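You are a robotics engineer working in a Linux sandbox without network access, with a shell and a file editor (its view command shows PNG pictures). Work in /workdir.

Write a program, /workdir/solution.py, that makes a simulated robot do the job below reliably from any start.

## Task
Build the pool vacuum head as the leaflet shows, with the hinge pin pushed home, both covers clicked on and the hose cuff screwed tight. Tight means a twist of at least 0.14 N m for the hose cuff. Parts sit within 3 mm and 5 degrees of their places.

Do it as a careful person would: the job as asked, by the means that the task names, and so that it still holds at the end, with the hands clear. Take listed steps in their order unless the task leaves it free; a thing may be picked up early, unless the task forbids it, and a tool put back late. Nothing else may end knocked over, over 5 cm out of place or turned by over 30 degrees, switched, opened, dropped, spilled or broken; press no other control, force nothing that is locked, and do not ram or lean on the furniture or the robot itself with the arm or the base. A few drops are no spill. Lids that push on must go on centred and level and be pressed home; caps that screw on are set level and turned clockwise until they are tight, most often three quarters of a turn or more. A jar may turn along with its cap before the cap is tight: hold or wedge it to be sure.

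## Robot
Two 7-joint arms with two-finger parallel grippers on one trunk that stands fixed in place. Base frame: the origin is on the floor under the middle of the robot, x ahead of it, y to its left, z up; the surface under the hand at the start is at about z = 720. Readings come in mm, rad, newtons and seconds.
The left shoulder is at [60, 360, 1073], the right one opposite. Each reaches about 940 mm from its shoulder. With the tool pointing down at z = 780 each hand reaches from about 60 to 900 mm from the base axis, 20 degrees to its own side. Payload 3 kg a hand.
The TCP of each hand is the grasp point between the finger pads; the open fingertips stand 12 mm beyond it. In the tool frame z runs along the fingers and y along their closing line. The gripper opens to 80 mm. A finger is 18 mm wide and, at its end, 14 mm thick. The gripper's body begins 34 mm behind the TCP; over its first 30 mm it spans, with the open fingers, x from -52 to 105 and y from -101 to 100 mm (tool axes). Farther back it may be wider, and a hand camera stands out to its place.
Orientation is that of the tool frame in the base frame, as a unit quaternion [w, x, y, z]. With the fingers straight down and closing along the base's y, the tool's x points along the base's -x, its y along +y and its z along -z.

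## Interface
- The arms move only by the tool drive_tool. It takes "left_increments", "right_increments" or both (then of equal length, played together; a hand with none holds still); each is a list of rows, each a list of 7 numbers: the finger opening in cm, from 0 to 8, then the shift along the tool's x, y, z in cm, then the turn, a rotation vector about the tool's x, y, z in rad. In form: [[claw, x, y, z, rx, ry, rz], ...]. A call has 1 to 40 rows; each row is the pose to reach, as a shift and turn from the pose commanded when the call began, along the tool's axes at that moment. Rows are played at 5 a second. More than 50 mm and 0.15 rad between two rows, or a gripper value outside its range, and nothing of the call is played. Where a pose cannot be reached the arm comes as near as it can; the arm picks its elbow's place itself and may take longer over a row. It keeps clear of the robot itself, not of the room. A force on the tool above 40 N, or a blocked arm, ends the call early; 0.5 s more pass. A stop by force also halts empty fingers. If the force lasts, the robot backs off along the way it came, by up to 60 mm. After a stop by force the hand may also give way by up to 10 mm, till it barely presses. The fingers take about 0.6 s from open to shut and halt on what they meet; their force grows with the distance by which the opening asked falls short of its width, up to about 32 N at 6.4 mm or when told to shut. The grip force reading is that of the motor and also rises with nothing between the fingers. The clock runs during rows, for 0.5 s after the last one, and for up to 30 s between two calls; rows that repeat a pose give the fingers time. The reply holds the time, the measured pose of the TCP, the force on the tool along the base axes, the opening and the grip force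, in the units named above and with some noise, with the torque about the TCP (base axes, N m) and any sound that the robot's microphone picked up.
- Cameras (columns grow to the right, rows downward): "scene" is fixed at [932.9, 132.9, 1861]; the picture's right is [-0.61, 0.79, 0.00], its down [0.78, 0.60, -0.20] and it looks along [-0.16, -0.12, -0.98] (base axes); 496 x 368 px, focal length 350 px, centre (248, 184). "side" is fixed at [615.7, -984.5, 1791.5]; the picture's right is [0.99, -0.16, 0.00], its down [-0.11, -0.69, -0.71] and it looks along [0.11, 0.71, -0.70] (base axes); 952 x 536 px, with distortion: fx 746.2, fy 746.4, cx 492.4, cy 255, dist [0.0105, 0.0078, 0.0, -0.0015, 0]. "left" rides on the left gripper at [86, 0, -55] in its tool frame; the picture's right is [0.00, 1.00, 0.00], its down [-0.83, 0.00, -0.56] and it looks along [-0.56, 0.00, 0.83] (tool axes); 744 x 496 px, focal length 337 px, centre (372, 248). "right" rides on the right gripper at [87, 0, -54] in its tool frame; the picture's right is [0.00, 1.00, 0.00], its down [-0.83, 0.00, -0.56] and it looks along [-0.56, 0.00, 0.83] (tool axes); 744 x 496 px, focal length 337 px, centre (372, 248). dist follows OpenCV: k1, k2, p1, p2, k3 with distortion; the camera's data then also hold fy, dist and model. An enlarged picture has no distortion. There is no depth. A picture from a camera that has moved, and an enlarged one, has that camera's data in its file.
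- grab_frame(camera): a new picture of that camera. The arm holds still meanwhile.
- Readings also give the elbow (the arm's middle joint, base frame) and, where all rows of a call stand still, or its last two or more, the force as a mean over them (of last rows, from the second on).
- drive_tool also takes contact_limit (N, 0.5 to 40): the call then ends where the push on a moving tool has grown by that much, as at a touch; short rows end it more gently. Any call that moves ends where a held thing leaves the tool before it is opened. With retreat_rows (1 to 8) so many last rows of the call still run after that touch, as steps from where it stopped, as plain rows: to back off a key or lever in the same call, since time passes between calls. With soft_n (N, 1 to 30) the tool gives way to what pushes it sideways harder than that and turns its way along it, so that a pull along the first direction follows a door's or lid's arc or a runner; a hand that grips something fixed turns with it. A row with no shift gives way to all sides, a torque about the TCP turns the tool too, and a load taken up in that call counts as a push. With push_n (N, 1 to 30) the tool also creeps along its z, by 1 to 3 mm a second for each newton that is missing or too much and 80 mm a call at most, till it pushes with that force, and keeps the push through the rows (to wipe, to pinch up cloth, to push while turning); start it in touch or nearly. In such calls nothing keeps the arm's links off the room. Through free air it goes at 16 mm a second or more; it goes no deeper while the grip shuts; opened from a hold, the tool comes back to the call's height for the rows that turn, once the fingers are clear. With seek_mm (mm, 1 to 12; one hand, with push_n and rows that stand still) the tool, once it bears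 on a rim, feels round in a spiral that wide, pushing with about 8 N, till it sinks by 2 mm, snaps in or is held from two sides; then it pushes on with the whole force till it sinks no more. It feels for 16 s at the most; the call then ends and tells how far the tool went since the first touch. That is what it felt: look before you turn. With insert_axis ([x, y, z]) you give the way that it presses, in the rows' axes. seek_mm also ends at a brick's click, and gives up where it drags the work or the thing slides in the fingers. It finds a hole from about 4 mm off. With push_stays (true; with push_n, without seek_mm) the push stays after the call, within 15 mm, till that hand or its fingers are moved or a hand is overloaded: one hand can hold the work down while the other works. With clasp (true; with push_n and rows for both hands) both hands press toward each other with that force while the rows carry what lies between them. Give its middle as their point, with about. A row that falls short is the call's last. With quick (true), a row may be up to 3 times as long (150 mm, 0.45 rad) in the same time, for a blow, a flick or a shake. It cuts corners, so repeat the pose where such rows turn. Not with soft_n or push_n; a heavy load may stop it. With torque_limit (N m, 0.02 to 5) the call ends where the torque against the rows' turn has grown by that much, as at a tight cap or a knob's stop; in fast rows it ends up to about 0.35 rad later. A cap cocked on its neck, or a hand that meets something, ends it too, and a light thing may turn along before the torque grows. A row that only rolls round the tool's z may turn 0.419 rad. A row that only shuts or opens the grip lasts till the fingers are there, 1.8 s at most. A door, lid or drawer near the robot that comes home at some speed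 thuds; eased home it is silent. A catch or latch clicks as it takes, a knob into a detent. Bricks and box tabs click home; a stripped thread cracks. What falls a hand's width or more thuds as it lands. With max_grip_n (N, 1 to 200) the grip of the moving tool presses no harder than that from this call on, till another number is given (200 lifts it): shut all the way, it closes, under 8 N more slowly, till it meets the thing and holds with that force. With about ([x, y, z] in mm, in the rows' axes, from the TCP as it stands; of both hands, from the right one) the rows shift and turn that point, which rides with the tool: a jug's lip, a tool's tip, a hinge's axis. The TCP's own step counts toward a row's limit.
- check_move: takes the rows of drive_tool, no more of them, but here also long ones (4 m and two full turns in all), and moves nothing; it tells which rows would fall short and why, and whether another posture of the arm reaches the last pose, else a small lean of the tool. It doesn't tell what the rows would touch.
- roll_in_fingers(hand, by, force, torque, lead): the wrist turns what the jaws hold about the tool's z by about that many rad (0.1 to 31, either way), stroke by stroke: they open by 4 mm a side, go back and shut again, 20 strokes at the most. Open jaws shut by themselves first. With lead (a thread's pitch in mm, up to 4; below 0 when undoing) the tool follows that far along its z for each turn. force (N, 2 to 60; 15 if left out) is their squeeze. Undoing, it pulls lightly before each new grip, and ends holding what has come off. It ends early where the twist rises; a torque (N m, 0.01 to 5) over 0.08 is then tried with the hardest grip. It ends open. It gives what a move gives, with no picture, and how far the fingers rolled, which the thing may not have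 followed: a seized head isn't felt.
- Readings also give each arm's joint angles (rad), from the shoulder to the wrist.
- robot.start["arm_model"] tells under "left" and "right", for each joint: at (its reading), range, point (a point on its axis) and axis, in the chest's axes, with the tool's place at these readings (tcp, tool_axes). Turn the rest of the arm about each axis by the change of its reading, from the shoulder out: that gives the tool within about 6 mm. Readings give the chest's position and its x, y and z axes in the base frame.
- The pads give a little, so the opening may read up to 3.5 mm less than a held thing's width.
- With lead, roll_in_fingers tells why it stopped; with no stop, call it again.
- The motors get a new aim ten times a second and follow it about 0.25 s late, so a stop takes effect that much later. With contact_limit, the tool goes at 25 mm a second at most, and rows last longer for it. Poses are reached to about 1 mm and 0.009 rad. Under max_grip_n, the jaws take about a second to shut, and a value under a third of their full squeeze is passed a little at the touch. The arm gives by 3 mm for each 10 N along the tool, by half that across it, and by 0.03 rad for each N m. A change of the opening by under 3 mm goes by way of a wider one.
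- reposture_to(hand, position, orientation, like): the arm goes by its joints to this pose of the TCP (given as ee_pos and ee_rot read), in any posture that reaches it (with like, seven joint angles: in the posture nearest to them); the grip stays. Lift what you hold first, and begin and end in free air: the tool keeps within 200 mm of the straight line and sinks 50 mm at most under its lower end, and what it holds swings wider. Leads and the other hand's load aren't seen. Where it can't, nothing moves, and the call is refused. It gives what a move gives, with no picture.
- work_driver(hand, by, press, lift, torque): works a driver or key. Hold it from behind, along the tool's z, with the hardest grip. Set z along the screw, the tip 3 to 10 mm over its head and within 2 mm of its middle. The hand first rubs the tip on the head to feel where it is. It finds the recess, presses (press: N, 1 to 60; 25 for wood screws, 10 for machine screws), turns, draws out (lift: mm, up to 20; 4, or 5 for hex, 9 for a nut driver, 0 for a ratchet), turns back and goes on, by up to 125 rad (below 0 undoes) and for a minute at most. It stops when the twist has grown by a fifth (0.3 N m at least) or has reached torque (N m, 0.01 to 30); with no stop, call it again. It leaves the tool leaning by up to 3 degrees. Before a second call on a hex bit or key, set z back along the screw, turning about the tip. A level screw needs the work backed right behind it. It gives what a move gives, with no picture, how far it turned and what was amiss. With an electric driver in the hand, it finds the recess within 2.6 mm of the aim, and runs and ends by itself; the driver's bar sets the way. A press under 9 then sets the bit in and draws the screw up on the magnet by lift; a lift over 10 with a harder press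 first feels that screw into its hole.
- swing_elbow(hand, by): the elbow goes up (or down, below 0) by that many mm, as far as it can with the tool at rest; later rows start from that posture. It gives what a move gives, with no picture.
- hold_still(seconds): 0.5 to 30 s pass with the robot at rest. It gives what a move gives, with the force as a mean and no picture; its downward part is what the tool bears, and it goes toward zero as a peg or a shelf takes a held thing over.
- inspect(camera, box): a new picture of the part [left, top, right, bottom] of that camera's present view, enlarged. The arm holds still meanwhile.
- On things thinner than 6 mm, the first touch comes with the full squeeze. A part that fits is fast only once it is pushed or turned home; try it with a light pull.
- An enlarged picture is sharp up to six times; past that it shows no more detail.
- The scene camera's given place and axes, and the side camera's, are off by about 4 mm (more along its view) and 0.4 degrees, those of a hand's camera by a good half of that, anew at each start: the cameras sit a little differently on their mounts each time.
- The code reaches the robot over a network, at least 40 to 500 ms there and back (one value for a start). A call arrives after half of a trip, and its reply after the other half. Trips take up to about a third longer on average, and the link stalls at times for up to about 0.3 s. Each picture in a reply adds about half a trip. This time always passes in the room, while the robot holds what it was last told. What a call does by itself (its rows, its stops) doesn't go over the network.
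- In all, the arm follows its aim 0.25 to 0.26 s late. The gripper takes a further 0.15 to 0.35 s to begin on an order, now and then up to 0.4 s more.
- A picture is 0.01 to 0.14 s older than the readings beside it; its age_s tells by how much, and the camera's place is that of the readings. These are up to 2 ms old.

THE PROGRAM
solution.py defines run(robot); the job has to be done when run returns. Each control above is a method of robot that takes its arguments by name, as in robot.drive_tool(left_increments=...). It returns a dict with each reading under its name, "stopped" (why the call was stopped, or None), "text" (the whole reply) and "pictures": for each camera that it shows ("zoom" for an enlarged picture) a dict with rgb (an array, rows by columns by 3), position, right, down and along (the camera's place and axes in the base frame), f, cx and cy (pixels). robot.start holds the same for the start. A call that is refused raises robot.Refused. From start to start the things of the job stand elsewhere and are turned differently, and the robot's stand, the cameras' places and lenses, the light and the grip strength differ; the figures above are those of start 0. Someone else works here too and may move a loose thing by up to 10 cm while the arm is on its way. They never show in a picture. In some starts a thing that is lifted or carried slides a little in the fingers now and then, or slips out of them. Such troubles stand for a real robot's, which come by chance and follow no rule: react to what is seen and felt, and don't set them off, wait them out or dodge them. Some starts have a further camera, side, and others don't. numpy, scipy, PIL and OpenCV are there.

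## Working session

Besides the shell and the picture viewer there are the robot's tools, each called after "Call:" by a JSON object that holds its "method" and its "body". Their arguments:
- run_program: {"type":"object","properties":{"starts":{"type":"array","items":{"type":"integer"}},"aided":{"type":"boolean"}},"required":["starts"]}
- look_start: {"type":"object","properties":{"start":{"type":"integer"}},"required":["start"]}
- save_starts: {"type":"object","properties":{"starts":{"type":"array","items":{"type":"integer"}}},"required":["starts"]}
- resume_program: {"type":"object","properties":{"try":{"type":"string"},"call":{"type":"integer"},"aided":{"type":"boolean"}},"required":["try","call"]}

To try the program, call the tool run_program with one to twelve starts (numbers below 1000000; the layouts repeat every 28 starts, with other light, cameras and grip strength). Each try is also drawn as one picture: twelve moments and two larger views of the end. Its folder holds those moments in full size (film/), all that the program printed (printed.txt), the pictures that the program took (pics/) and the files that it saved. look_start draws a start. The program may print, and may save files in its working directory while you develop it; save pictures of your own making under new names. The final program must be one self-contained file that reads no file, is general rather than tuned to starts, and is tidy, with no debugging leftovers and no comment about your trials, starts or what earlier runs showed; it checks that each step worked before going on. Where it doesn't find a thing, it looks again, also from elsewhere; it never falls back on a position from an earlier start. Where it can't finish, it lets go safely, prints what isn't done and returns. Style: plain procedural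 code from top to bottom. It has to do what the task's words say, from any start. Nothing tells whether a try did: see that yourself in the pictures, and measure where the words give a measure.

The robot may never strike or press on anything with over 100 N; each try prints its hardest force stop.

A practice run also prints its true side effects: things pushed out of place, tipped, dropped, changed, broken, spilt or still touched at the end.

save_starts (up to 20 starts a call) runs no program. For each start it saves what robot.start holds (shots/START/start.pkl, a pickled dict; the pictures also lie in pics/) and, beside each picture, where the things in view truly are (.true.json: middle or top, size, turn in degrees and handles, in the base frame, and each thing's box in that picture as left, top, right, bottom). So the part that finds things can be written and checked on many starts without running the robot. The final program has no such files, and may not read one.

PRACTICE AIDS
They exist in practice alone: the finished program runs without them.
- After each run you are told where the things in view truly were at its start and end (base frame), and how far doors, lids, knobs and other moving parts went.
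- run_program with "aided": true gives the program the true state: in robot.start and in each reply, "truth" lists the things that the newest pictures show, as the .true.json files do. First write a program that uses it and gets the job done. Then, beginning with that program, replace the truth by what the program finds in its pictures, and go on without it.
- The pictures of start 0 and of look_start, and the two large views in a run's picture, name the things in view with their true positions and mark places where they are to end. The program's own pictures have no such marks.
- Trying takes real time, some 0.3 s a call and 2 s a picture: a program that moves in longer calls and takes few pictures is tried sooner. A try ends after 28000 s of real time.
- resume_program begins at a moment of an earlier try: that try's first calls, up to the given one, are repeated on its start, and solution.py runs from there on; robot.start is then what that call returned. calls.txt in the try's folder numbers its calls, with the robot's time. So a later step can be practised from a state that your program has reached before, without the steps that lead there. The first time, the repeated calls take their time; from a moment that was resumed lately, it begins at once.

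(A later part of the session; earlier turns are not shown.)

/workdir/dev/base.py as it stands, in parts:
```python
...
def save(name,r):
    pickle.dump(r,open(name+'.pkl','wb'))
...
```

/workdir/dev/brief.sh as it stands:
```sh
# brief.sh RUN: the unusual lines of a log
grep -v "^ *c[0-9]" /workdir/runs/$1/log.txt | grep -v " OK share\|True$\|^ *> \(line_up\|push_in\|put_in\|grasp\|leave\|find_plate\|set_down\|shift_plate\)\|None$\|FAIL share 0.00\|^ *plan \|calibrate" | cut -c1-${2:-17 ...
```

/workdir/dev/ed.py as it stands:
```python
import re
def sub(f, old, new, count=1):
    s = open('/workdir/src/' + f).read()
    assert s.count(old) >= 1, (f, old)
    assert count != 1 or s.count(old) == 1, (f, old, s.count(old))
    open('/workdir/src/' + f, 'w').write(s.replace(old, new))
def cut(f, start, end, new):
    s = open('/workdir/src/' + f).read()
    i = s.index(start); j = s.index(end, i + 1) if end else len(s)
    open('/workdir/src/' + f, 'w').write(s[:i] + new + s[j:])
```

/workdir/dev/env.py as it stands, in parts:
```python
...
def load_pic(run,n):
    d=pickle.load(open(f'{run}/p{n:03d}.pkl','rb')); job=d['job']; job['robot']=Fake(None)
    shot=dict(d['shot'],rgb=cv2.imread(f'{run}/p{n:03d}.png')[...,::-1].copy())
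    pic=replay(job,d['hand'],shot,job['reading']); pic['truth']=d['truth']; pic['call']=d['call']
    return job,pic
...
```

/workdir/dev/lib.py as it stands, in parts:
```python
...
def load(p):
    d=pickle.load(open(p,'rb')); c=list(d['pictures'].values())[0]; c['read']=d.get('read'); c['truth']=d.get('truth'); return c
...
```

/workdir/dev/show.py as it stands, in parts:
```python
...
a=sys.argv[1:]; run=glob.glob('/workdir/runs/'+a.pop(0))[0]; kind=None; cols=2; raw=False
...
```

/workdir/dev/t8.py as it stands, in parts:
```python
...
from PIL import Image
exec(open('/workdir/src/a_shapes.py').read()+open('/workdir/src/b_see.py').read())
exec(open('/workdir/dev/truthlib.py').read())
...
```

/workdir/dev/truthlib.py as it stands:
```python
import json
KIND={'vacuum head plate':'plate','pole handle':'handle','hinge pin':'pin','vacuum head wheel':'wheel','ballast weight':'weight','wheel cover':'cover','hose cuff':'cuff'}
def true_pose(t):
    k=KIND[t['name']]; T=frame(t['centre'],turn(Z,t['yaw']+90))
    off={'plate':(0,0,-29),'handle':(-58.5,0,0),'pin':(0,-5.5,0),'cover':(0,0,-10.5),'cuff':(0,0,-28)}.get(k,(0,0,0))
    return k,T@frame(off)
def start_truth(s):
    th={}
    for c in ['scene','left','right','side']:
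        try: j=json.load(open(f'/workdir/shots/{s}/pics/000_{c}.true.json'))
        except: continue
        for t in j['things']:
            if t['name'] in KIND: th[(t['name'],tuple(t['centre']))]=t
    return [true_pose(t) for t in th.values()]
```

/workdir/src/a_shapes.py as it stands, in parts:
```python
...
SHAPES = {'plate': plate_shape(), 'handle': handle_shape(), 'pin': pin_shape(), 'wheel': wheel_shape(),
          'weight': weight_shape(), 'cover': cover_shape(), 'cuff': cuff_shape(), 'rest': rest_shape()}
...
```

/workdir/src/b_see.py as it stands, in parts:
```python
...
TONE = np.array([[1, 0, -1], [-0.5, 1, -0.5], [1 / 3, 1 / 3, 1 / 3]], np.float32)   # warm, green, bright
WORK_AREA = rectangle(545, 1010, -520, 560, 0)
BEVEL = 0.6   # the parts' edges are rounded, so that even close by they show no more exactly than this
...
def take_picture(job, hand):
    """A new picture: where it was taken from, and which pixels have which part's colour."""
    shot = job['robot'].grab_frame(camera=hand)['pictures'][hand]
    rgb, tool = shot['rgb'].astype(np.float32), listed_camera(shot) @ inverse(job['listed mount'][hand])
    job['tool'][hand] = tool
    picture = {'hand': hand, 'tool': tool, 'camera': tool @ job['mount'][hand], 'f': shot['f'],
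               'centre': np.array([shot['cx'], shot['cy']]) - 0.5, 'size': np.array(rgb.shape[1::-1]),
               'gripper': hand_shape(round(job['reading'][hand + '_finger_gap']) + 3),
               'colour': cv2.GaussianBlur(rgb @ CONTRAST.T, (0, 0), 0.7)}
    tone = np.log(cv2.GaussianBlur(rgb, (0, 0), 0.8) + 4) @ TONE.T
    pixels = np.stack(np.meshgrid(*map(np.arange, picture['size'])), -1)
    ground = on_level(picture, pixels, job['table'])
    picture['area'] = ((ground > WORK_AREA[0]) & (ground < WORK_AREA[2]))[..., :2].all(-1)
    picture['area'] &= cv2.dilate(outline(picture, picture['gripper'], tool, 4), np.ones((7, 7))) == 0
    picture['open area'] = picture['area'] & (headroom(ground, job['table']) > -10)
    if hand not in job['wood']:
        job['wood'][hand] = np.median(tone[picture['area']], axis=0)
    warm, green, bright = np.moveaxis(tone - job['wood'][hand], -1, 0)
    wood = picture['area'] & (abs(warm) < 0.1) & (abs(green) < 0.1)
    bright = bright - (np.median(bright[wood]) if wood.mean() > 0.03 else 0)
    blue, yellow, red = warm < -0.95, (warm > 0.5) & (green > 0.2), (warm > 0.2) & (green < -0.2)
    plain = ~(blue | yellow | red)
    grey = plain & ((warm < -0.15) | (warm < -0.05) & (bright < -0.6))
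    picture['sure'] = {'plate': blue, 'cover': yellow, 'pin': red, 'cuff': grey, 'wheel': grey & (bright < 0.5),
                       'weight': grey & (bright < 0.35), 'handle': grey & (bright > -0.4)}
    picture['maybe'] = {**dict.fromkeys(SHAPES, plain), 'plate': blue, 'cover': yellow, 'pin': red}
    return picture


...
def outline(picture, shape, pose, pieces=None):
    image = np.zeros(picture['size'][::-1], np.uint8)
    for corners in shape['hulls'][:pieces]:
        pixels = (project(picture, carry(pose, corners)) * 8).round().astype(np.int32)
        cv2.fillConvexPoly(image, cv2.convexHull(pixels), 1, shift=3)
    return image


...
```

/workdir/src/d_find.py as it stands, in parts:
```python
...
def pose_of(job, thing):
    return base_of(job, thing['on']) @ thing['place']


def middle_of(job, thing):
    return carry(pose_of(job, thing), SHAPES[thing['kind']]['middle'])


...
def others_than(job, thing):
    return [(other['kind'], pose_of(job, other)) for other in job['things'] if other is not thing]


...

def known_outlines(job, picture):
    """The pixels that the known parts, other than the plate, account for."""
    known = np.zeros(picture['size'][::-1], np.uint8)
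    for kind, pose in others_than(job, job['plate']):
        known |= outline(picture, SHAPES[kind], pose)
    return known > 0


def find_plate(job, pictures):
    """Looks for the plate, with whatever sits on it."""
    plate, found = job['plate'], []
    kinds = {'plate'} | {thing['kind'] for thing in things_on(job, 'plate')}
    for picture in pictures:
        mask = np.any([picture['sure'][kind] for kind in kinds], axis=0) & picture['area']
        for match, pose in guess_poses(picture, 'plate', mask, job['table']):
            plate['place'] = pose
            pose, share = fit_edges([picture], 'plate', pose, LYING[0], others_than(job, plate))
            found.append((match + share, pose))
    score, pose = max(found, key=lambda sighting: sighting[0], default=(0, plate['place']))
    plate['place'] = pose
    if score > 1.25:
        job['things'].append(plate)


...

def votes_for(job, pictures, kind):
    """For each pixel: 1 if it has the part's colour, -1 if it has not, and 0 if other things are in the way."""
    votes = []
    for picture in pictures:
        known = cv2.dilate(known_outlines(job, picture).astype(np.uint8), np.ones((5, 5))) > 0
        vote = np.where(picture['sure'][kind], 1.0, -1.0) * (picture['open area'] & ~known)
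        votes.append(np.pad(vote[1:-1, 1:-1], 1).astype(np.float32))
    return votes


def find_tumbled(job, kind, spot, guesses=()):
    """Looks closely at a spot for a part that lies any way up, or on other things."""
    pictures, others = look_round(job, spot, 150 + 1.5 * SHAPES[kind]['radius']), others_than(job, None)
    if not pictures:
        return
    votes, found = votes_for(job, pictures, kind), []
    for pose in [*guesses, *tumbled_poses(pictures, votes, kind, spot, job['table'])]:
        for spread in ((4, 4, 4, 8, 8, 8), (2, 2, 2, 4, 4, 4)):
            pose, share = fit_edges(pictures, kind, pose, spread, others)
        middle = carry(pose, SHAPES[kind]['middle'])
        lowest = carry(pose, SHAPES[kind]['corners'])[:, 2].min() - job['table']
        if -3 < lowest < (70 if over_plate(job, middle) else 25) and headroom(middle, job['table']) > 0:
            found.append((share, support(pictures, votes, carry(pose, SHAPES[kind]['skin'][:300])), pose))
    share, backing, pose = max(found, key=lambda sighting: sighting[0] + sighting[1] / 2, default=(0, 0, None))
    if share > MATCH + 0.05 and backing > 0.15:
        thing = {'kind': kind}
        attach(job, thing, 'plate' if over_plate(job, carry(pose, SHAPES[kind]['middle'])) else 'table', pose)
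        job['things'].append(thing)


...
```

```bash
cd /workdir; cat > dev/part.sh <<'E'
# part.sh RUN PATTERN FROM TO [nth]
L=/workdir/runs/$1/log.txt; n=$(grep -n "$2" $L | sed -n "${5:-1}p" | cut -d: -f1); sed -n "$((n+$3)),$((n+$4))p" $L | grep -v "plate table OK share 0.[6-9].\* " | sed 's/Tz [-0-9.]*//; s/ col / c/; s/{.contact_limit.: \([0-9]*\)}/L\1/; s/^ *//' | cut -c1-${W:-165}
E
sh dev/part.sh 030_start5 "install ('pin'" 8 42
```

```text
c73 t193 r 3 [603.8, -197.3, 738.8] gap 34.8 F [0.3, 0.0, -0.4]  L5  
c74 t195 r 4 [603.8, -197.3, 738.8] gap 19.5 F [1.1, 0.9, 0.1]    
< grasp True
> put_in 
c75 t197 r 5 [603.4, -197.9, 755.9] gap 19.5 F [0.4, 0.2, 0.2]    
c76 t200 r 11 [664.0, -29.6, 805.4] gap 0.0 F [0.9, -0.4, -1.0]   STOP  the held thing left the tool; the comma ['heard: thud, thud']
< put_in False
> give_up 
> set_down 
c77 t202 r 4 [663.8, -29.4, 805.9] gap 35.0 F [0.7, -0.1, -0.5]    
c78 t204 r 6 [662.6, -30.2, 850.3] gap 35.0 F [0.0, 0.0, -0.8]    
< set_down None
> survey 
c79 t208 r 16 [449.3, -420.0, 1001.1] gap 35.0 F [0.1, 0.2, -0.7]    
c80 t210 l 10 [639.1, 259.4, 1010.9] gap 54.5 F [1.1, 0.4, 0.7]    
c82 t214 r 10 [640.8, -260.4, 1009.8] gap 35.0 F [0.3, -0.3, 0.1]    
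p[28] weight table OK share 0.77* c1.00 moved [-4.  -1.2 -0.   0.  -0.  -0.2]  true_err [ 0.2  0.4 -0.1]
p[28] weight table OK share 0.88* c1.00 moved [ 4.2 -2.  -0.   0.   0.   0.2]  true_err [ 0.6  1.2 -0.1]
p[28] weight table OK share 0.95* c1.00 moved [ 4.3 -0.5 -0.   0.   0.  -0.2]  true_err [ 0.9  0.7 -0.1]
p[28] wheel table OK share 0.84* c1.00 moved [ 1.4  4.3 -0.  -0.   0.  -0.6]  true_err [-0.6 -2.2 -0.5]
p[28] weight table OK share 0.89* c1.00 moved [ 4. -1. -0.  0. -0.  0.]  true_err [ 0.1  1.3 -0.1]
p[28] cuff table FAIL share 0.00* c0.00 moved [0. 0. 0. 0. 0. 0.]  true_err [0.9 0.3 0.1]
p[29] cuff table OK share 0.78* c1.00 moved [-0.6 -0.7  0.   0.  -0.   0. ]  true_err [ 0.3 -0.4  0.2]
p[28] wheel table FAIL share 0.00* c0.00 moved [0. 0. 0. 0. 0. 0.]  true_err [ 1.4  0.7 -0.9]
p[29] wheel table OK share 0.79* c1.00 moved [-1.5 -0.7  0.   0.   0.   1.2]  true_err [-0.  -0.1 -0.9]
p[28] cover table OK share 0.85* c0.99 moved [ 2.8 -0.1  0.  -0.  -0.  -0.1]  true_err [ 0.1 -0.3  0.7]
p[28] cover table OK share 0.82* c0.98 moved [ 3.1 -1.8  0.   0.  -0.  -0. ]  true_err [0.4 0.6 0.7]
p[28] wheel table FAIL share 0.00* c0.00 moved [0. 0. 0. 0. 0. 0.]  true_err [ 2.3  0.3 -1. ]
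p[29] wheel table OK share 0.66* c1.00 moved [-1.2 -0.8 -0.  -0.  -0.  -0.1]  true_err [ 1.1 -0.5 -1. ]
p[28] wheel table FAIL share 0.00* c0.00 moved [0. 0. 0. 0. 0. 0.]  true_err [ 2.6 -0.3 -1. ]
p[29] wheel table OK share 0.77* c1.00 moved [-1.3 -0.6 -0.   0.   0.  -0.3]  true_err [ 1.3 -0.9 -1. ]
c84 t218 l 6 [700.7, 380.9, 1008.9] gap 54.5 F [0.5, -0.7, -0.6]    
c86 t221 r 10 [449.4, -418.5, 998.8] gap 35.0 F [-0.5, -0.6, 1.3]    
c87 t224 l 11 [599.8, 87.7, 1011.8] gap 54.5 F [0.0, 0.7, -0.3]    
```

```bash
cd /workdir; for r in 3 6; do echo == $r; sh dev/brief.sh 030_start$r 170 | grep -v "^> install.*, 0, \|> survey\|> inspect\|screw_tight\|< survey\|reposture\|FAIL" | head -24; done; echo == 7;  sh dev/brief.sh 030_start7 170 | grep -v "^> install.*, 0, \|> survey\|> inspect\|screw_tight\|< survey\|reposture\|FAIL\|> find_t" | head -30
```

```text
== 3
    INJECT drop pin [-3.2 -3.9 10. ]
  < put_in False
  > give_up 
      > find_tumbled pin [630.7   4.5 730.5]
      < find_tumbled True [26, 27, 28] 0.28/0.84/0.31/0.29/0.84/0.33/0.24/0.30/0.84* [631.5  -8.3 744.5  12.3 -13.8  85.9] true_err [ 1.1 -0.9  0.4] 25s
> install ('pin', (0, -19, 46.2), 3, 'real 249 s')
  > make_way 
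> install ('pin', (0, -19, 46.2), 6, 'real 289 s')
  > make_way 
    < shift_plate False
      > find_tumbled pin [825.3 -65.7 730.7]
      < find_tumbled True [37, 38] 0.78*/0.54/0.77/0.60/0.48/0.49/0.39/0.77 [827.8 -71.4 730.2  -0.5 -16.2  -6.5] true_err [0.4 0.1 0.2] 16s
> install ('pin', (0, -19, 46.2), 9, 'real 370 s')
> install ('pin', (0, -19, 46.2), 12, 'real 429 s')
    < push_in False
    INJECT drop cuff [-3.8 11.6 10. ]
  < put_in False
  > give_up 
      > find_tumbled cuff [637.  -44.  744.1]
      < find_tumbled False [120, 121, 122] 0.28/0.26/0.34/0.35/0.29/0.21/0.30/0.37* [ 631.2  -56.   778.3 -137.3   50.2   46.8] true_err [-6.2  9.5 -8.8] 18s
      > find_tumbled cuff [601.  -62.  784.1]
      < find_tumbled False [123, 124, 125] 0.29/0.31/0.35/0.37/0.39/0.39*/0.26/0.24 [ 616.9  -38.1  774.1 -131.3  105.3  -18.6] true_err [ -2.1  11.1 -19.7] 21s
      > find_tumbled cuff [583.  -26.  728.1]
      < find_tumbled False [126, 127, 128] 0.20/0.28/0.28/0.29*/0.25/0.25/0.27/0.28 [613.1 -41.8 774.7  15.7 146.1  17.9] true_err [  1.4  11.8 -15.3] 30s
== 6
    INJECT drop pin [-6.1  0.1 10. ]
  < put_in False
  > give_up 
      > find_tumbled pin [647.3  43.2 730.3]
      < find_tumbled True [26, 27, 28] 0.00/0.39/0.34/0.76*/0.24/0.76/0.25/0.53/0.76 [639.7  31.7 744.6  29.9  30.3 -83.8] true_err [0.2 0.9 0.7] 24s
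> install ('pin', (0, -19, 46.2), 3, 'real 238 s')
  > make_way 
> install ('pin', (0, -19, 46.2), 6, 'real 280 s')
  > make_way 
    < shift_plate False
> install ('pin', (0, -19, 46.2), 9, 'real 456 s')
  > make_way 
    < shift_plate False
> install ('pin', (0, -19, 46.2), 12, 'real 643 s')
  > make_way 
    < shift_plate False
> install ('pin', (0, -19, 46.2), 15, 'real 809 s')
  > make_way 
    < shift_plate False
> install ('pin', (0, -19, 46.2), 18, 'real 977 s')
  > make_way 
    < shift_plate False
> install ('pin', (0, -19, 46.2), 21, 'real 1168 s')
  > make_way 
== 7
    INJECT drop handle [15.3  8.2 10. ]
  < put_in False
  > give_up 
      < find_tumbled True [20, 21, 22] 0.12/0.55/0.69/0.57/0.58/0.40/0.58/0.70*/0.31 [677.2  23.1 767.   58.    3.6   4.8] true_err [-0.6 -0.1  0.2] 24s
  > make_way 
  > make_way 
    < shift_plate False
      < find_tumbled True [31, 32, 33] 0.76/0.50/0.55/0.75/0.77/0.37/0.76*/0.40/0.31 [ 733.4 -220.3  734.1   -3.1 -178.8   16.9] true_err [-0.1 -0.2  0.3] 21s
> install ('pin', (0, -19, 46.2), 3, 'real 376 s')
    < push_in False
    < push_in False
> install ('weight', (0, -69, 22), 3, 'real 680 s')
    < push_in False
    INJECT drop cover [-10.9 -18.   10. ]
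  < put_in False
  > give_up 
      < find_tumbled False [121, 122, 123] 0.51/0.26/0.21/0.55*/0.19/0.51/0.13/0.14 [ 665.4 -109.7  768.5   -1.4 -177.6    5.4] true_err [ -0.1  -1.4 -17. ] 22s
      < find_tumbled False [124, 125, 126] 0.18/0.25/0.34/0.34/0.13/0.37*/0.35/0.30 [ 656.2 -109.8  769.3  177.1   -1.6   -3. ] true_err [ -9.1  -1.3 -16.2] 21s
      < find_tumbled False [131, 132, 133] 0.41/0.50*/0.09/0.46/0.16/0.27/0.14/0.20 [ 665.2 -109.9  768.6  176.5   -1.5   -3.5] true_err [ -0.2  -1.5 -16.8] 17s
      < find_tumbled False [138, 139, 140] 0.12/0.14/0.09/0.15/0.45*/0.26/0.23/0.19 [ 665.3 -109.7  763.2    3.7    3.2  179.2] true_err [ 0.7 -0.3 -1.3] 22s
  < find_tumbled False [146, 147, 148] 0.28/0.30/0.19/0.34*/0.18/0.25/0.20/0.33 [ 611.2 -103.7  756.8  -14.6  -33.9  173.1] true_err [14.2  5.3 13.8] 20s
  < find_tumbled False [149, 150, 151] 0.22* [ 714.  -115.1  753.7  112.2 -121.4   53.7] true_err [ 8.  -5.1 10.7] 18s
  < find_tumbled False [152, 153, 154] 0.18/0.31*/0.30/0.21/0.28/0.30/0.17/0.15 [ 615.7 -111.7  751.    -2.7 -173.3   15.2] true_err [18.7 -2.7  8. ] 25s
  < find_tumbled False [155, 156, 157] 0.33*/0.23/0.22 [582.1  -8.9 739.3  -2.1 -11.9  89.4] true_err [-16.9 -98.9  -3.7] 16s
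  < find_tumbled False [161, 162, 163] 0.43/0.49*/0.21/0.43/0.40/0.37/0.36/0.34 [ 603.  -100.6  749.5   15.6 -102.9  -19.7] true_err [-48.  -22.6   7.5] 21s
  < find_tumbled False [164, 165, 166] 0.50/0.32/0.38/0.37/0.34/0.44/0.52*/0.52 [ 713.9 -103.   746.    13.7 -106.3  -21.7] true_err [ 62.9 -25.    4. ] 22s
  < find_tumbled False [167, 168, 169] 0.24/0.34*/0.26/0.25/0.33/0.20/0.28/0.30 [599.   -9.9 766.8 -80.4  34.4  70.5] true_err [-52.   68.1  24.8] 18s
  < find_tumbled False [170, 171, 172] 0.15/0.29/0.34* [660.9 115.9 757.8 100.1 -80.4  43.9] true_err [ 7.9 -5.1 15.8] 15s
  < find_tumbled True [176, 177, 178] 0.20/0.48/0.52/0.11/0.20/0.18/0.52*/0.07 [ 665.2 -110.   769.1  176.4   -1.4   -3.5] true_err [ -0.3  -1.6 -16.4] 22s
  < find_tumbled True [183, 184, 185] 0.30/0.39/0.32/0.23/0.32/0.78*/0.26/0.43/0.29 [ 596.8 -109.1  743.3    0.2  101.7   -1.3] true_err [-0.2 -0.1  0.3] 24s
```

```bash
cd /workdir; python dev/show.py 030_start7 -c 3 -k cover 121 122 123; cp m0.png /tmp/a.png; python dev/show.py 030_start3 -c 3 -k cuff 120 121 122; cp m0.png /tmp/b.png; python dev/show.py 030_start6 -c 3 -r 35 36 37; python - <<'E'
from PIL import Image; import numpy as np
im=np.vstack([np.array(Image.open(f)) for f in ('/tmp/a.png','/tmp/b.png','/workdir/m0.png')]); Image.fromarray(im).resize((1674,1116)).save('/workdir/m1.png')
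E
```

```text
(no output)
```

View /workdir/m1.png

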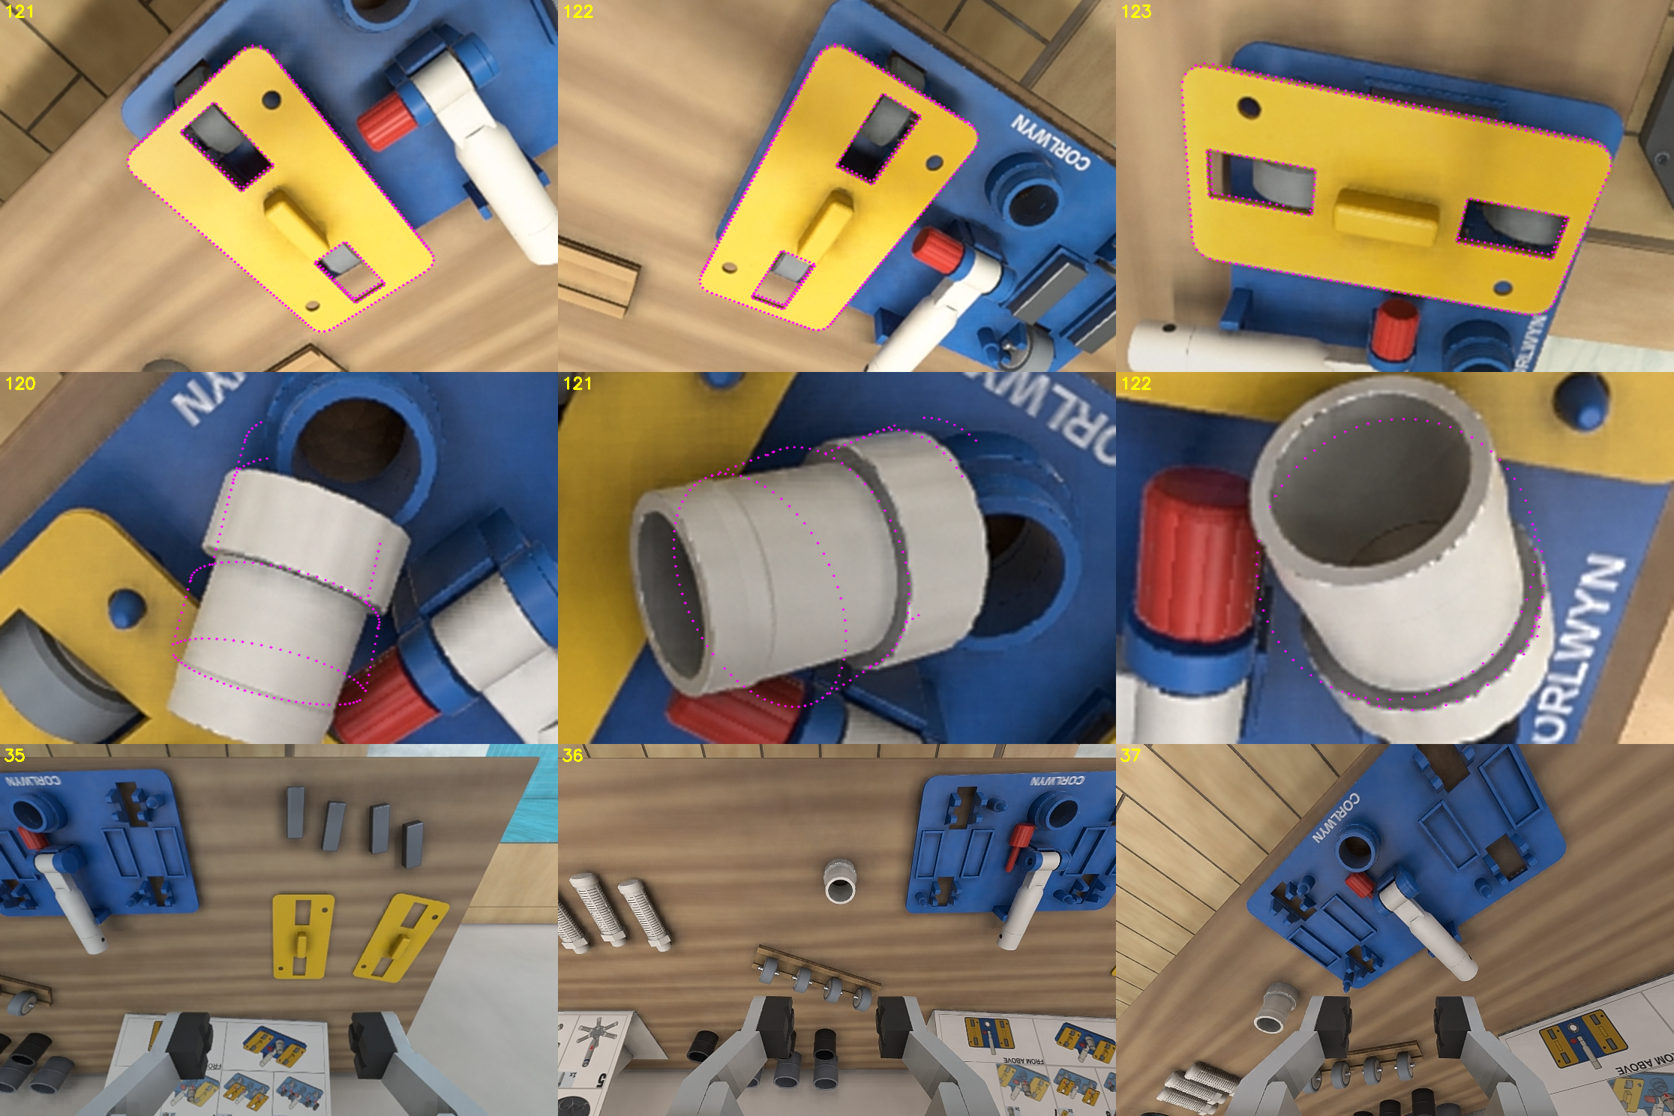

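```bash
cd /workdir; python - <<'E'
import re,glob
for run in sorted(glob.glob('runs/0[12]*')+glob.glob('runs/03*')):
    try: L=open(run+'/log.txt').read().split('\n')
    except: continue
    for i,l in enumerate(L):
        if 'left the tool' in l:
            plan=[x for x in L[:i] if x.strip().startswith('plan ')]
            kind=plan[-1].split()[1] if plan else '?'
            src=re.search(r'\[.*?\]',plan[-1]).group(0) if plan else ''
            nxt=[x for x in L[i:i+260] if '< find_tumbled True' in x]
            print(run[5:],kind,src,'drop at',re.search(r'\[.*?\]',l).group(0),'->',re.findall(r'\[.*?\]',nxt[0])[1] if nxt else None)
E
```

```text
020_start0 ?  drop at [657.9, 128.2, 782.7] -> None
020_start0 ?  drop at [691.4, 140.2, 818.0] -> None
022_start0 cover [883.5 403.1 730.9] drop at [813.5, 298.8, 819.4] -> [ 874.8  396.6  723.8   -4.8 -179.9    0.2]
022_start1 cover [836.8 290.1 730.2] drop at [789.1, 196.4, 814.4] -> [ 834.1  294.2  724.2 -179.9   -2.9    0.1]
023_start10 cover [708.2 318.4 730.9] drop at [664.0, 95.8, 815.3] -> [687.9 213.  720.8   0.1  -0.1  -4.3]
023_start6 handle [ 647.3 -169.8  733.8] drop at [671.1, 5.8, 816.3] -> [ 591.5 -138.1  735.   -65.2   -0.6    1.1]
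023_start6 handle [ 710.3 -422.   734.7] drop at [708.4, -420.8, 817.9] -> [ 651.9 -468.6  734.1  -75.3  -30.7   36.7]
023_start6 handle [ 713.6 -422.2  734. ] drop at [706.0, -414.6, 803.8] -> [ 609.9 -468.9  734.   167.1  -47.2   -2.5]
023_start6 wheel [ 857.3 -378.2  747. ] drop at [824.1, -257.5, 837.3] -> [ 855.7 -381.2  748.4    0.1    0.3  156.4]
027_start11 weight [682.9 280.8 727.9] drop at [659.9, -139.2, 766.9] -> None
027_start13 weight [678.7 302.1 727.9] drop at [670.2, 154.6, 811.9] -> [665.7 309.6 728.3  -1.6  -0.1  11.9]
027_start14 weight [619.6 205.5 728.1] drop at [620.2, 207.5, 755.2] -> [620.1 206.6 727.9   0.4   0.1 166.4]
027_start19 wheel [ 869.8 -195.4  746.5] drop at [754.7, -168.9, 839.6] -> [ 792.9 -180.8  742.6    0.2    0.    -2.1]
027_start20 cover [801.6 416.5 730.3] drop at [771.4, 304.0, 815.8] -> [799.4 413.7 720.7   0.4  -0.2 170.8]
027_start8 weight [625.4 336.6 727.8] drop at [660.0, 115.2, 807.9] -> [639.8 248.9 728.9   0.4   0.7  -0.5]
028_start1008 weight [643.9 458.4 727.6] drop at [644.2, 458.8, 766.6] -> [643.  455.5 727.7   0.5  -0.1 -27.1]
028_start1018 weight [623.  377.6 727.5] drop at [665.6, 120.2, 786.8] -> [647.8 225.4 728.5  -0.4   0.7   5. ]
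028_start1024 wheel [ 672.9 -241.8  742.3] drop at [641.7, -181.8, 835.6] -> [ 665.  -215.   742.3 -136.   -72.7  -48.2]
028_start1024 weight [620.2 306.1 728.1] drop at [633.9, 190.2, 815.5] -> [624.4 317.5 727.8  -2.1  -0.7  26.6]
028_start1024 cuff [ 764.7 -285.7  748.3] drop at [708.0, -185.4, 838.4] -> [ 740.6 -236.4  744.7  -96.4  -10.2   28.4]
030_start5 pin [ 604.7 -179.9  730.5] drop at [664.0, -29.6, 805.4] -> None
```

```bash
cd /workdir; nproc; free -g | head -2; cat > dev/cases.py <<'E'
# cases.py: collects the find_tumbled calls of aided runs in which the part truly lay near the spot
exec(open('/workdir/dev/env.py').read())
import re
KIND = {'vacuum head plate':'plate','pole handle':'handle','hinge pin':'pin','vacuum head wheel':'wheel','ballast weight':'weight','wheel cover':'cover','hose cuff':'cuff'}
cases=[]
for run in sorted(glob.glob('/workdir/runs/02[2-9]*')+glob.glob('/workdir/runs/03*')):
    if not os.path.exists(run+'/log.txt'): continue
    L=open(run+'/log.txt').read(); seen=[]
    for kind,spot,ok,ns in re.findall(r'> find_tumbled (\w+) \[([^\]]*)\]\n(?:(?! *[<>] find_tumbled).*\n)*? *< find_tumbled (\w+) \[([^\]]*)\]',L):
        ns=[int(x) for x in ns.split(',')]; spot=np.array(spot.split(),float)
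        d=[pickle.load(open(f'{run}/p{n:03d}.pkl','rb')) for n in ns]; job=d[0]['job']
        known=[middle_of(job,t) for t in job['things'] if t['kind']==kind]
        tr=[t for x in d for t in x['truth'] or [] if KIND.get(t['name'])==kind and all(np.linalg.norm(k-t['centre'])>9 for k in known)]
        if not d[0]['truth']: continue
        tr=min(tr,key=lambda t:np.linalg.norm(spot-t['centre']),default=None)
        near=tr is not None and np.linalg.norm(spot-tr['centre'])<SHAPES[kind]['radius']+25
        key=(kind,tuple(tr['centre']) if near else None)
        if seen.count(key)>=(3 if near else 2): continue
        seen.append(key); cases.append(dict(run=run,kind=kind,spot=spot,ns=ns,ok=ok,truth=tr,near=near))
pickle.dump(cases,open('/workdir/dev/cases.pkl','wb'))
import collections; print(len(cases),collections.Counter((c['kind'],bool(c['near']),c['ok']) for c in cases))
E
python dev/cases.py
```

```text
2
               total        used        free      shared  buff/cache   available
Mem:               3           0           3           0           0           3
119 Counter({('cuff', True, 'True'): 18, ('handle', True, 'True'): 17, ('pin', True, 'True'): 13, ('weight', True, 'True'): 12, ('cover', True, 'True'): 9, ('wheel', True, 'False'): 9, ('wheel', True, 'True'): 8, ('cuff', False, 'False'): 6, ('cover', True, 'False'): 6, ('weight', True, 'False'): 6, ('cuff', True, 'False'): 5, ('wheel', False, 'False'): 3, ('cuff', False, 'True'): 2, ('cover', False, 'False'): 2, ('weight', False, 'False'): 2, ('pin', False, 'True'): 1})
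```

```bash
cd /workdir; cat > dev/bench.py <<'E'
# bench.py PART PARTS [all]: replays find_tumbled cases
exec(open('/workdir/dev/env.py').read())
cv2.setNumThreads(1)
cases=pickle.load(open('/workdir/dev/cases.pkl','rb'))
part,parts=int(sys.argv[1]),int(sys.argv[2])
ids=[i for i,c in enumerate(cases) if c['ok']=='False' or not c['near'] or i%5==0]
if sys.argv[3:]: ids=range(len(cases)) if sys.argv[3]=='all' else list(map(int,sys.argv[3:]))
_fe=fit_edges; tries=[]
def fit_edges(*a,**k):
    r=_fe(*a,**k); tries.append(r); return r
for i in list(ids)[part::parts]:
    c=cases[i]; loaded=[load_pic(c['run'],n) for n in c['ns']]; job=loaded[0][0]; job.setdefault('rest',[])
    look_round=lambda *a: [p for _,p in loaded]
    n=len(job['things']); t0=time.time(); tries.clear(); find_tumbled(job,c['kind'],c['spot'])
    ok=len(job['things'])>n; e=sh=None
    if ok:
        pose=pose_of(job,job['things'][-1]); sh=max(s for p,s in tries if np.allclose(p,pose))
        e=np.linalg.norm(middle_of(job,job['things'][-1])-c['truth']['centre']) if c['truth'] else 999
    verdict='GOOD' if ok and e<3 else 'WRONG' if ok else 'miss' if c['near'] else 'none'
    print(i,c['run'][14:],c['kind'],c['ns'][0],'was',c['ok'],verdict,'err %.1f share %.2f'%(e,sh) if ok else 'best %.2f'%max([s for _,s in tries],default=0),'%.0fs'%(time.time()-t0),flush=True)
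E
cat > dev/bench.sh <<'E'
cd /workdir; export OMP_NUM_THREADS=1 OPENBLAS_NUM_THREADS=1
out=$1; shift
python dev/bench.py 0 2 "$@" > /tmp/b0.txt 2>&1 & python dev/bench.py 1 2 "$@" > /tmp/b1.txt 2>&1; wait
sort -n /tmp/b0.txt /tmp/b1.txt > dev/$out.txt; awk '{print $3,$7}' dev/$out.txt | sort | uniq -c | tr '\n' ';'; echo
E
cat > /tmp/e.py <<'E'
exec(open('/workdir/dev/ed.py').read())
cut('d_find.py', "def known_outlines(", "def find_plate", '''def known_outlines(job, picture, kinds=SEATS):
    """The pixels that the known parts of these kinds account for."""
    known = np.zeros(picture['size'][::-1], np.uint8)
    for kind, pose in others_than(job, None):
        if kind in kinds:
            known |= outline(picture, SHAPES[kind], pose)
    return known > 0


''')
cut('d_find.py', "def votes_for(", "def find_tumbled", '''def votes_for(job, pictures, kind):
    """For each pixel: 1 if it has the part's colour, -1 if it has not, and 0 if a known part may be the reason."""
    votes = []
    for picture in pictures:
        known, alike = (cv2.dilate(known_outlines(job, picture, kinds).astype(np.uint8), np.ones((5, 5))) > 0
                        for kinds in (SEATS, GREY if kind in GREY else [kind]))
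        vote = np.where(picture['sure'][kind], 1.0 * ~alike, -1.0 * ~known) * picture['open area']
        votes.append(np.pad(vote[1:-1, 1:-1], 1).astype(np.float32))
    return votes


''')
sub('b_see.py', "WORK_AREA = rect", "GREY = ('handle', 'wheel', 'weight', 'cuff')\nWORK_AREA = rect")
sub('b_see.py', "{**dict.fromkeys(SHAPES, plain), 'plate'", "{**dict.fromkeys(GREY, plain), 'plate'")
E
python /tmp/e.py; time sh dev/bench.sh bench1; grep -v "GOOD\|none" dev/bench1.txt
```

```text
      4 cover GOOD;      2 cover WRONG;      1 cover miss;      2 cover none;      6 cuff GOOD;      5 cuff miss;      7 cuff none;      6 handle GOOD;      3 pin GOOD;      1 weight GOOD;      6 weight miss;      2 weight none;      9 wheel miss;      3 wheel none;
81 030_start2 cuff 53 was False miss best 0.17 6s
82 030_start2 wheel 56 was False miss best 0.14 6s
83 030_start2 wheel 59 was False miss best 0.15 6s
84 030_start2 wheel 65 was False miss best 0.28 5s
85 030_start2 wheel 74 was False miss best 0.31 6s
86 030_start2 wheel 96 was False miss best 0.14 7s
87 030_start2 wheel 99 was False miss best 0.16 6s
88 030_start2 cuff 102 was False miss best 0.19 5s
89 030_start2 cuff 126 was False miss best 0.15 5s
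95 030_start3 cuff 120 was False miss best 0.36 10s
96 030_start3 cuff 123 was False miss best 0.38 9s
102 030_start7 cover 121 was False WRONG err 17.0 share 0.55 12s
103 030_start7 cover 124 was False WRONG err 16.8 share 0.58 13s
104 030_start7 cover 131 was False miss best 0.50 12s
105 030_start7 wheel 146 was False miss best 0.35 7s
106 030_start7 wheel 149 was False miss best 0.30 4s
107 030_start7 wheel 152 was False miss best 0.31 10s
109 030_start7 weight 161 was False miss best 0.43 6s
114 030_start7 weight 189 was False miss best 0.44 7s
115 030_start7 weight 192 was False miss best 0.48 5s
116 030_start7 weight 195 was False miss best 0.68 6s
117 030_start7 weight 201 was False miss best 0.91 4s
118 030_start7 weight 214 was False miss best 0.46 6s
real	3m20.739s
user	6m18.482s
sys	0m2.996s
```

```bash
cd /workdir; sh dev/brief.sh 030_start2 200 | grep -v "> find_t\|reposture" | sed 's/true_err.*//' | head -24
```

```text
> survey 
< survey lacking [] plate[794  39 754] weight[633 360 728] cuff[ 698 -257  748] wheel[ 824 -277  747] handle[ 672 -163  733] wheel[ 851 -394  746] weight[606 233 728] wheel[ 835 -336  747] cover[813 2
> install ('handle', (0, 0, 46.2), 0, 'real 147 s')
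      p[18] plate table FAIL share 0.18/0.23* col 0.86 moved [  0.9 -10.8   0.   -0.2  -0.1  -2.3]  
    < line_up False
  < put_in False
  > give_up 
    > survey 
      p[19] wheel table FAIL share 1.00* col 0.00 moved [ 0.3  1.3 -0.  -0.   0.  -0.3]  
      < find_tumbled False [21, 22, 23] 0.29* [ 657.4   55.1  738.9 -134.8  102.5  -24.3] 
      < find_tumbled False [26, 27, 28] 0.19/0.18/0.19/0.27*/0.18/0.18/0.21/0.22 [ 762.6  166.6  733.2   -8.7 -158.5   -2.2] 
      < find_tumbled False [37, 38, 39] 0.11/0.05/0.10/0.05/0.15/0.04/0.18*/0.09 [ 823.2 -333.8  775.4  -12.6  175.3   23.6] 
      < find_tumbled False [40, 41, 42] 0.27*/0.24/0.11/0.27/0.11/0.06/0.03/0.07 [ 821.5 -287.6  755.2   95.1  -33.7   48.7] 
      < find_tumbled False [43, 44, 45] 0.17/0.10/0.12/0.10/0.13/0.11/0.09/0.18* [ 813.6 -288.3  754.2   12.2  118.4  -88.9] 
      < find_tumbled False [46, 47, 48] 0.18*/0.08/0.14/0.09/0.14/0.09/0.13/0.12 [ 812.7 -260.6  779.3  132.    90.3   16.4] 
      < find_tumbled False [53, 54, 55] 0.10*/0.02/0.09/0.07/0.08/0.08/0.05/0.07/0.07 [ 697.9 -245.8  725.5   14.5    1.1    0. ] 
      < find_tumbled False [56, 57, 58] 0.10/0.06/0.09/0.07/0.11*/0.10/0.08/0.09/0.09 [ 810.1 -273.5  758.3   96.4 -104.4   75.1] 
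      < find_tumbled False [59, 60, 61] 0.12*/0.11/0.10/0.09/0.10/0.12/0.10/0.04/0.08 [ 834.8 -328.9  748.2  -15.9   -1.8   13.5] 
      < find_tumbled False [65, 66, 67] 0.07/0.13*/0.08/0.07/0.07/0.06/0.10/0.11 [ 810.7 -263.2  741.2    7.   -24.4   93.1] 
      < find_tumbled False [68, 69, 70] 0.11/0.10/0.09/0.10/0.17*/0.10/0.11/0.16 [ 817.9 -277.7  761.9   39.7   19.3 -156.3] 
      < find_tumbled False [71, 72, 73] 0.13/0.08/0.17*/0.13/0.10/0.14/0.16/0.06 [ 697.1 -261.6  752.7  152.4  -49.1  -34.5] 
      < find_tumbled False [74, 75, 76] 0.06/0.08/0.02/0.05/0.12/0.17*/0.11/0.08 [ 834.9 -329.2  745.7   36.5 -125.5    6.7] 
      < find_tumbled False [77, 78, 79] 0.24*/0.20/0.14/0.12/0.20/0.20/0.13/0.15 [ 824.7 -286.3  759.9   47.1 -118.   104.5] 
      < find_tumbled False [80, 81, 82] 0.12/0.17*/0.11/0.13/0.10/0.17/0.06/0.06 [ 841.3 -347.8  778.7    0.5  177.1   24. ] 
```

```bash
cd /workdir; ls; wc -l src/*.py; ls dev; cat dev/mk.sh; ls tries 2>/dev/null | tail -20
```

```text
dev
dump.py
dump.txt
m0.png
m1.png
pics
runs
shots
solution.py
src
start0
  331 src/a_shapes.py
  330 src/b_see.py
  141 src/c_move.py
  264 src/d_find.py
  153 src/e_plan.py
  384 src/f_do.py
 1603 total
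aside.py
b0.png
base.py
bench.py
bench.sh
bench1.txt
brief.sh
cad.py
cases.pkl
cases.py
collect1.py
drift.py
e1.py
e10.py
e11.py
e12.py
e13.py
e2.py
e3.py
e4.py
e5.py
e6.py
e7.py
e8.py
e9.py
ed.py
ehead.py
env.py
fitlib.py
geo.py
h0.png
h1.png
h2.png
h3.png
k0.png
k1.png
k2.png
k3.png
lib.py
mk.sh
mkresume.py
moved.py
o0.png
o1.png
o2.png
o3.png
o4.png
o5.png
o6.png
o7.png
o8.png
o9.png
part.sh
pc.png
plan_all.py
r1.py
reach.py
sheet.py
show.py
t1.py
t2.py
t3.py
t4.py
t5.py
t6.py
t7.py
t8.py
truthlib.py
v0.png
v1.png
v1.py
v2.png
v2.py
v3.png
v4.png
v5.png
v6.png
v7.png
v8.png
v9.png
w0.png
w1.png
w2.png
wrap.py
cd /workdir; (cat src/[a-y]_*.py; echo; echo "$1"; cat dev/wrap.py) > solution.py; python -c "import ast;ast.parse(open('solution.py').read())"
```

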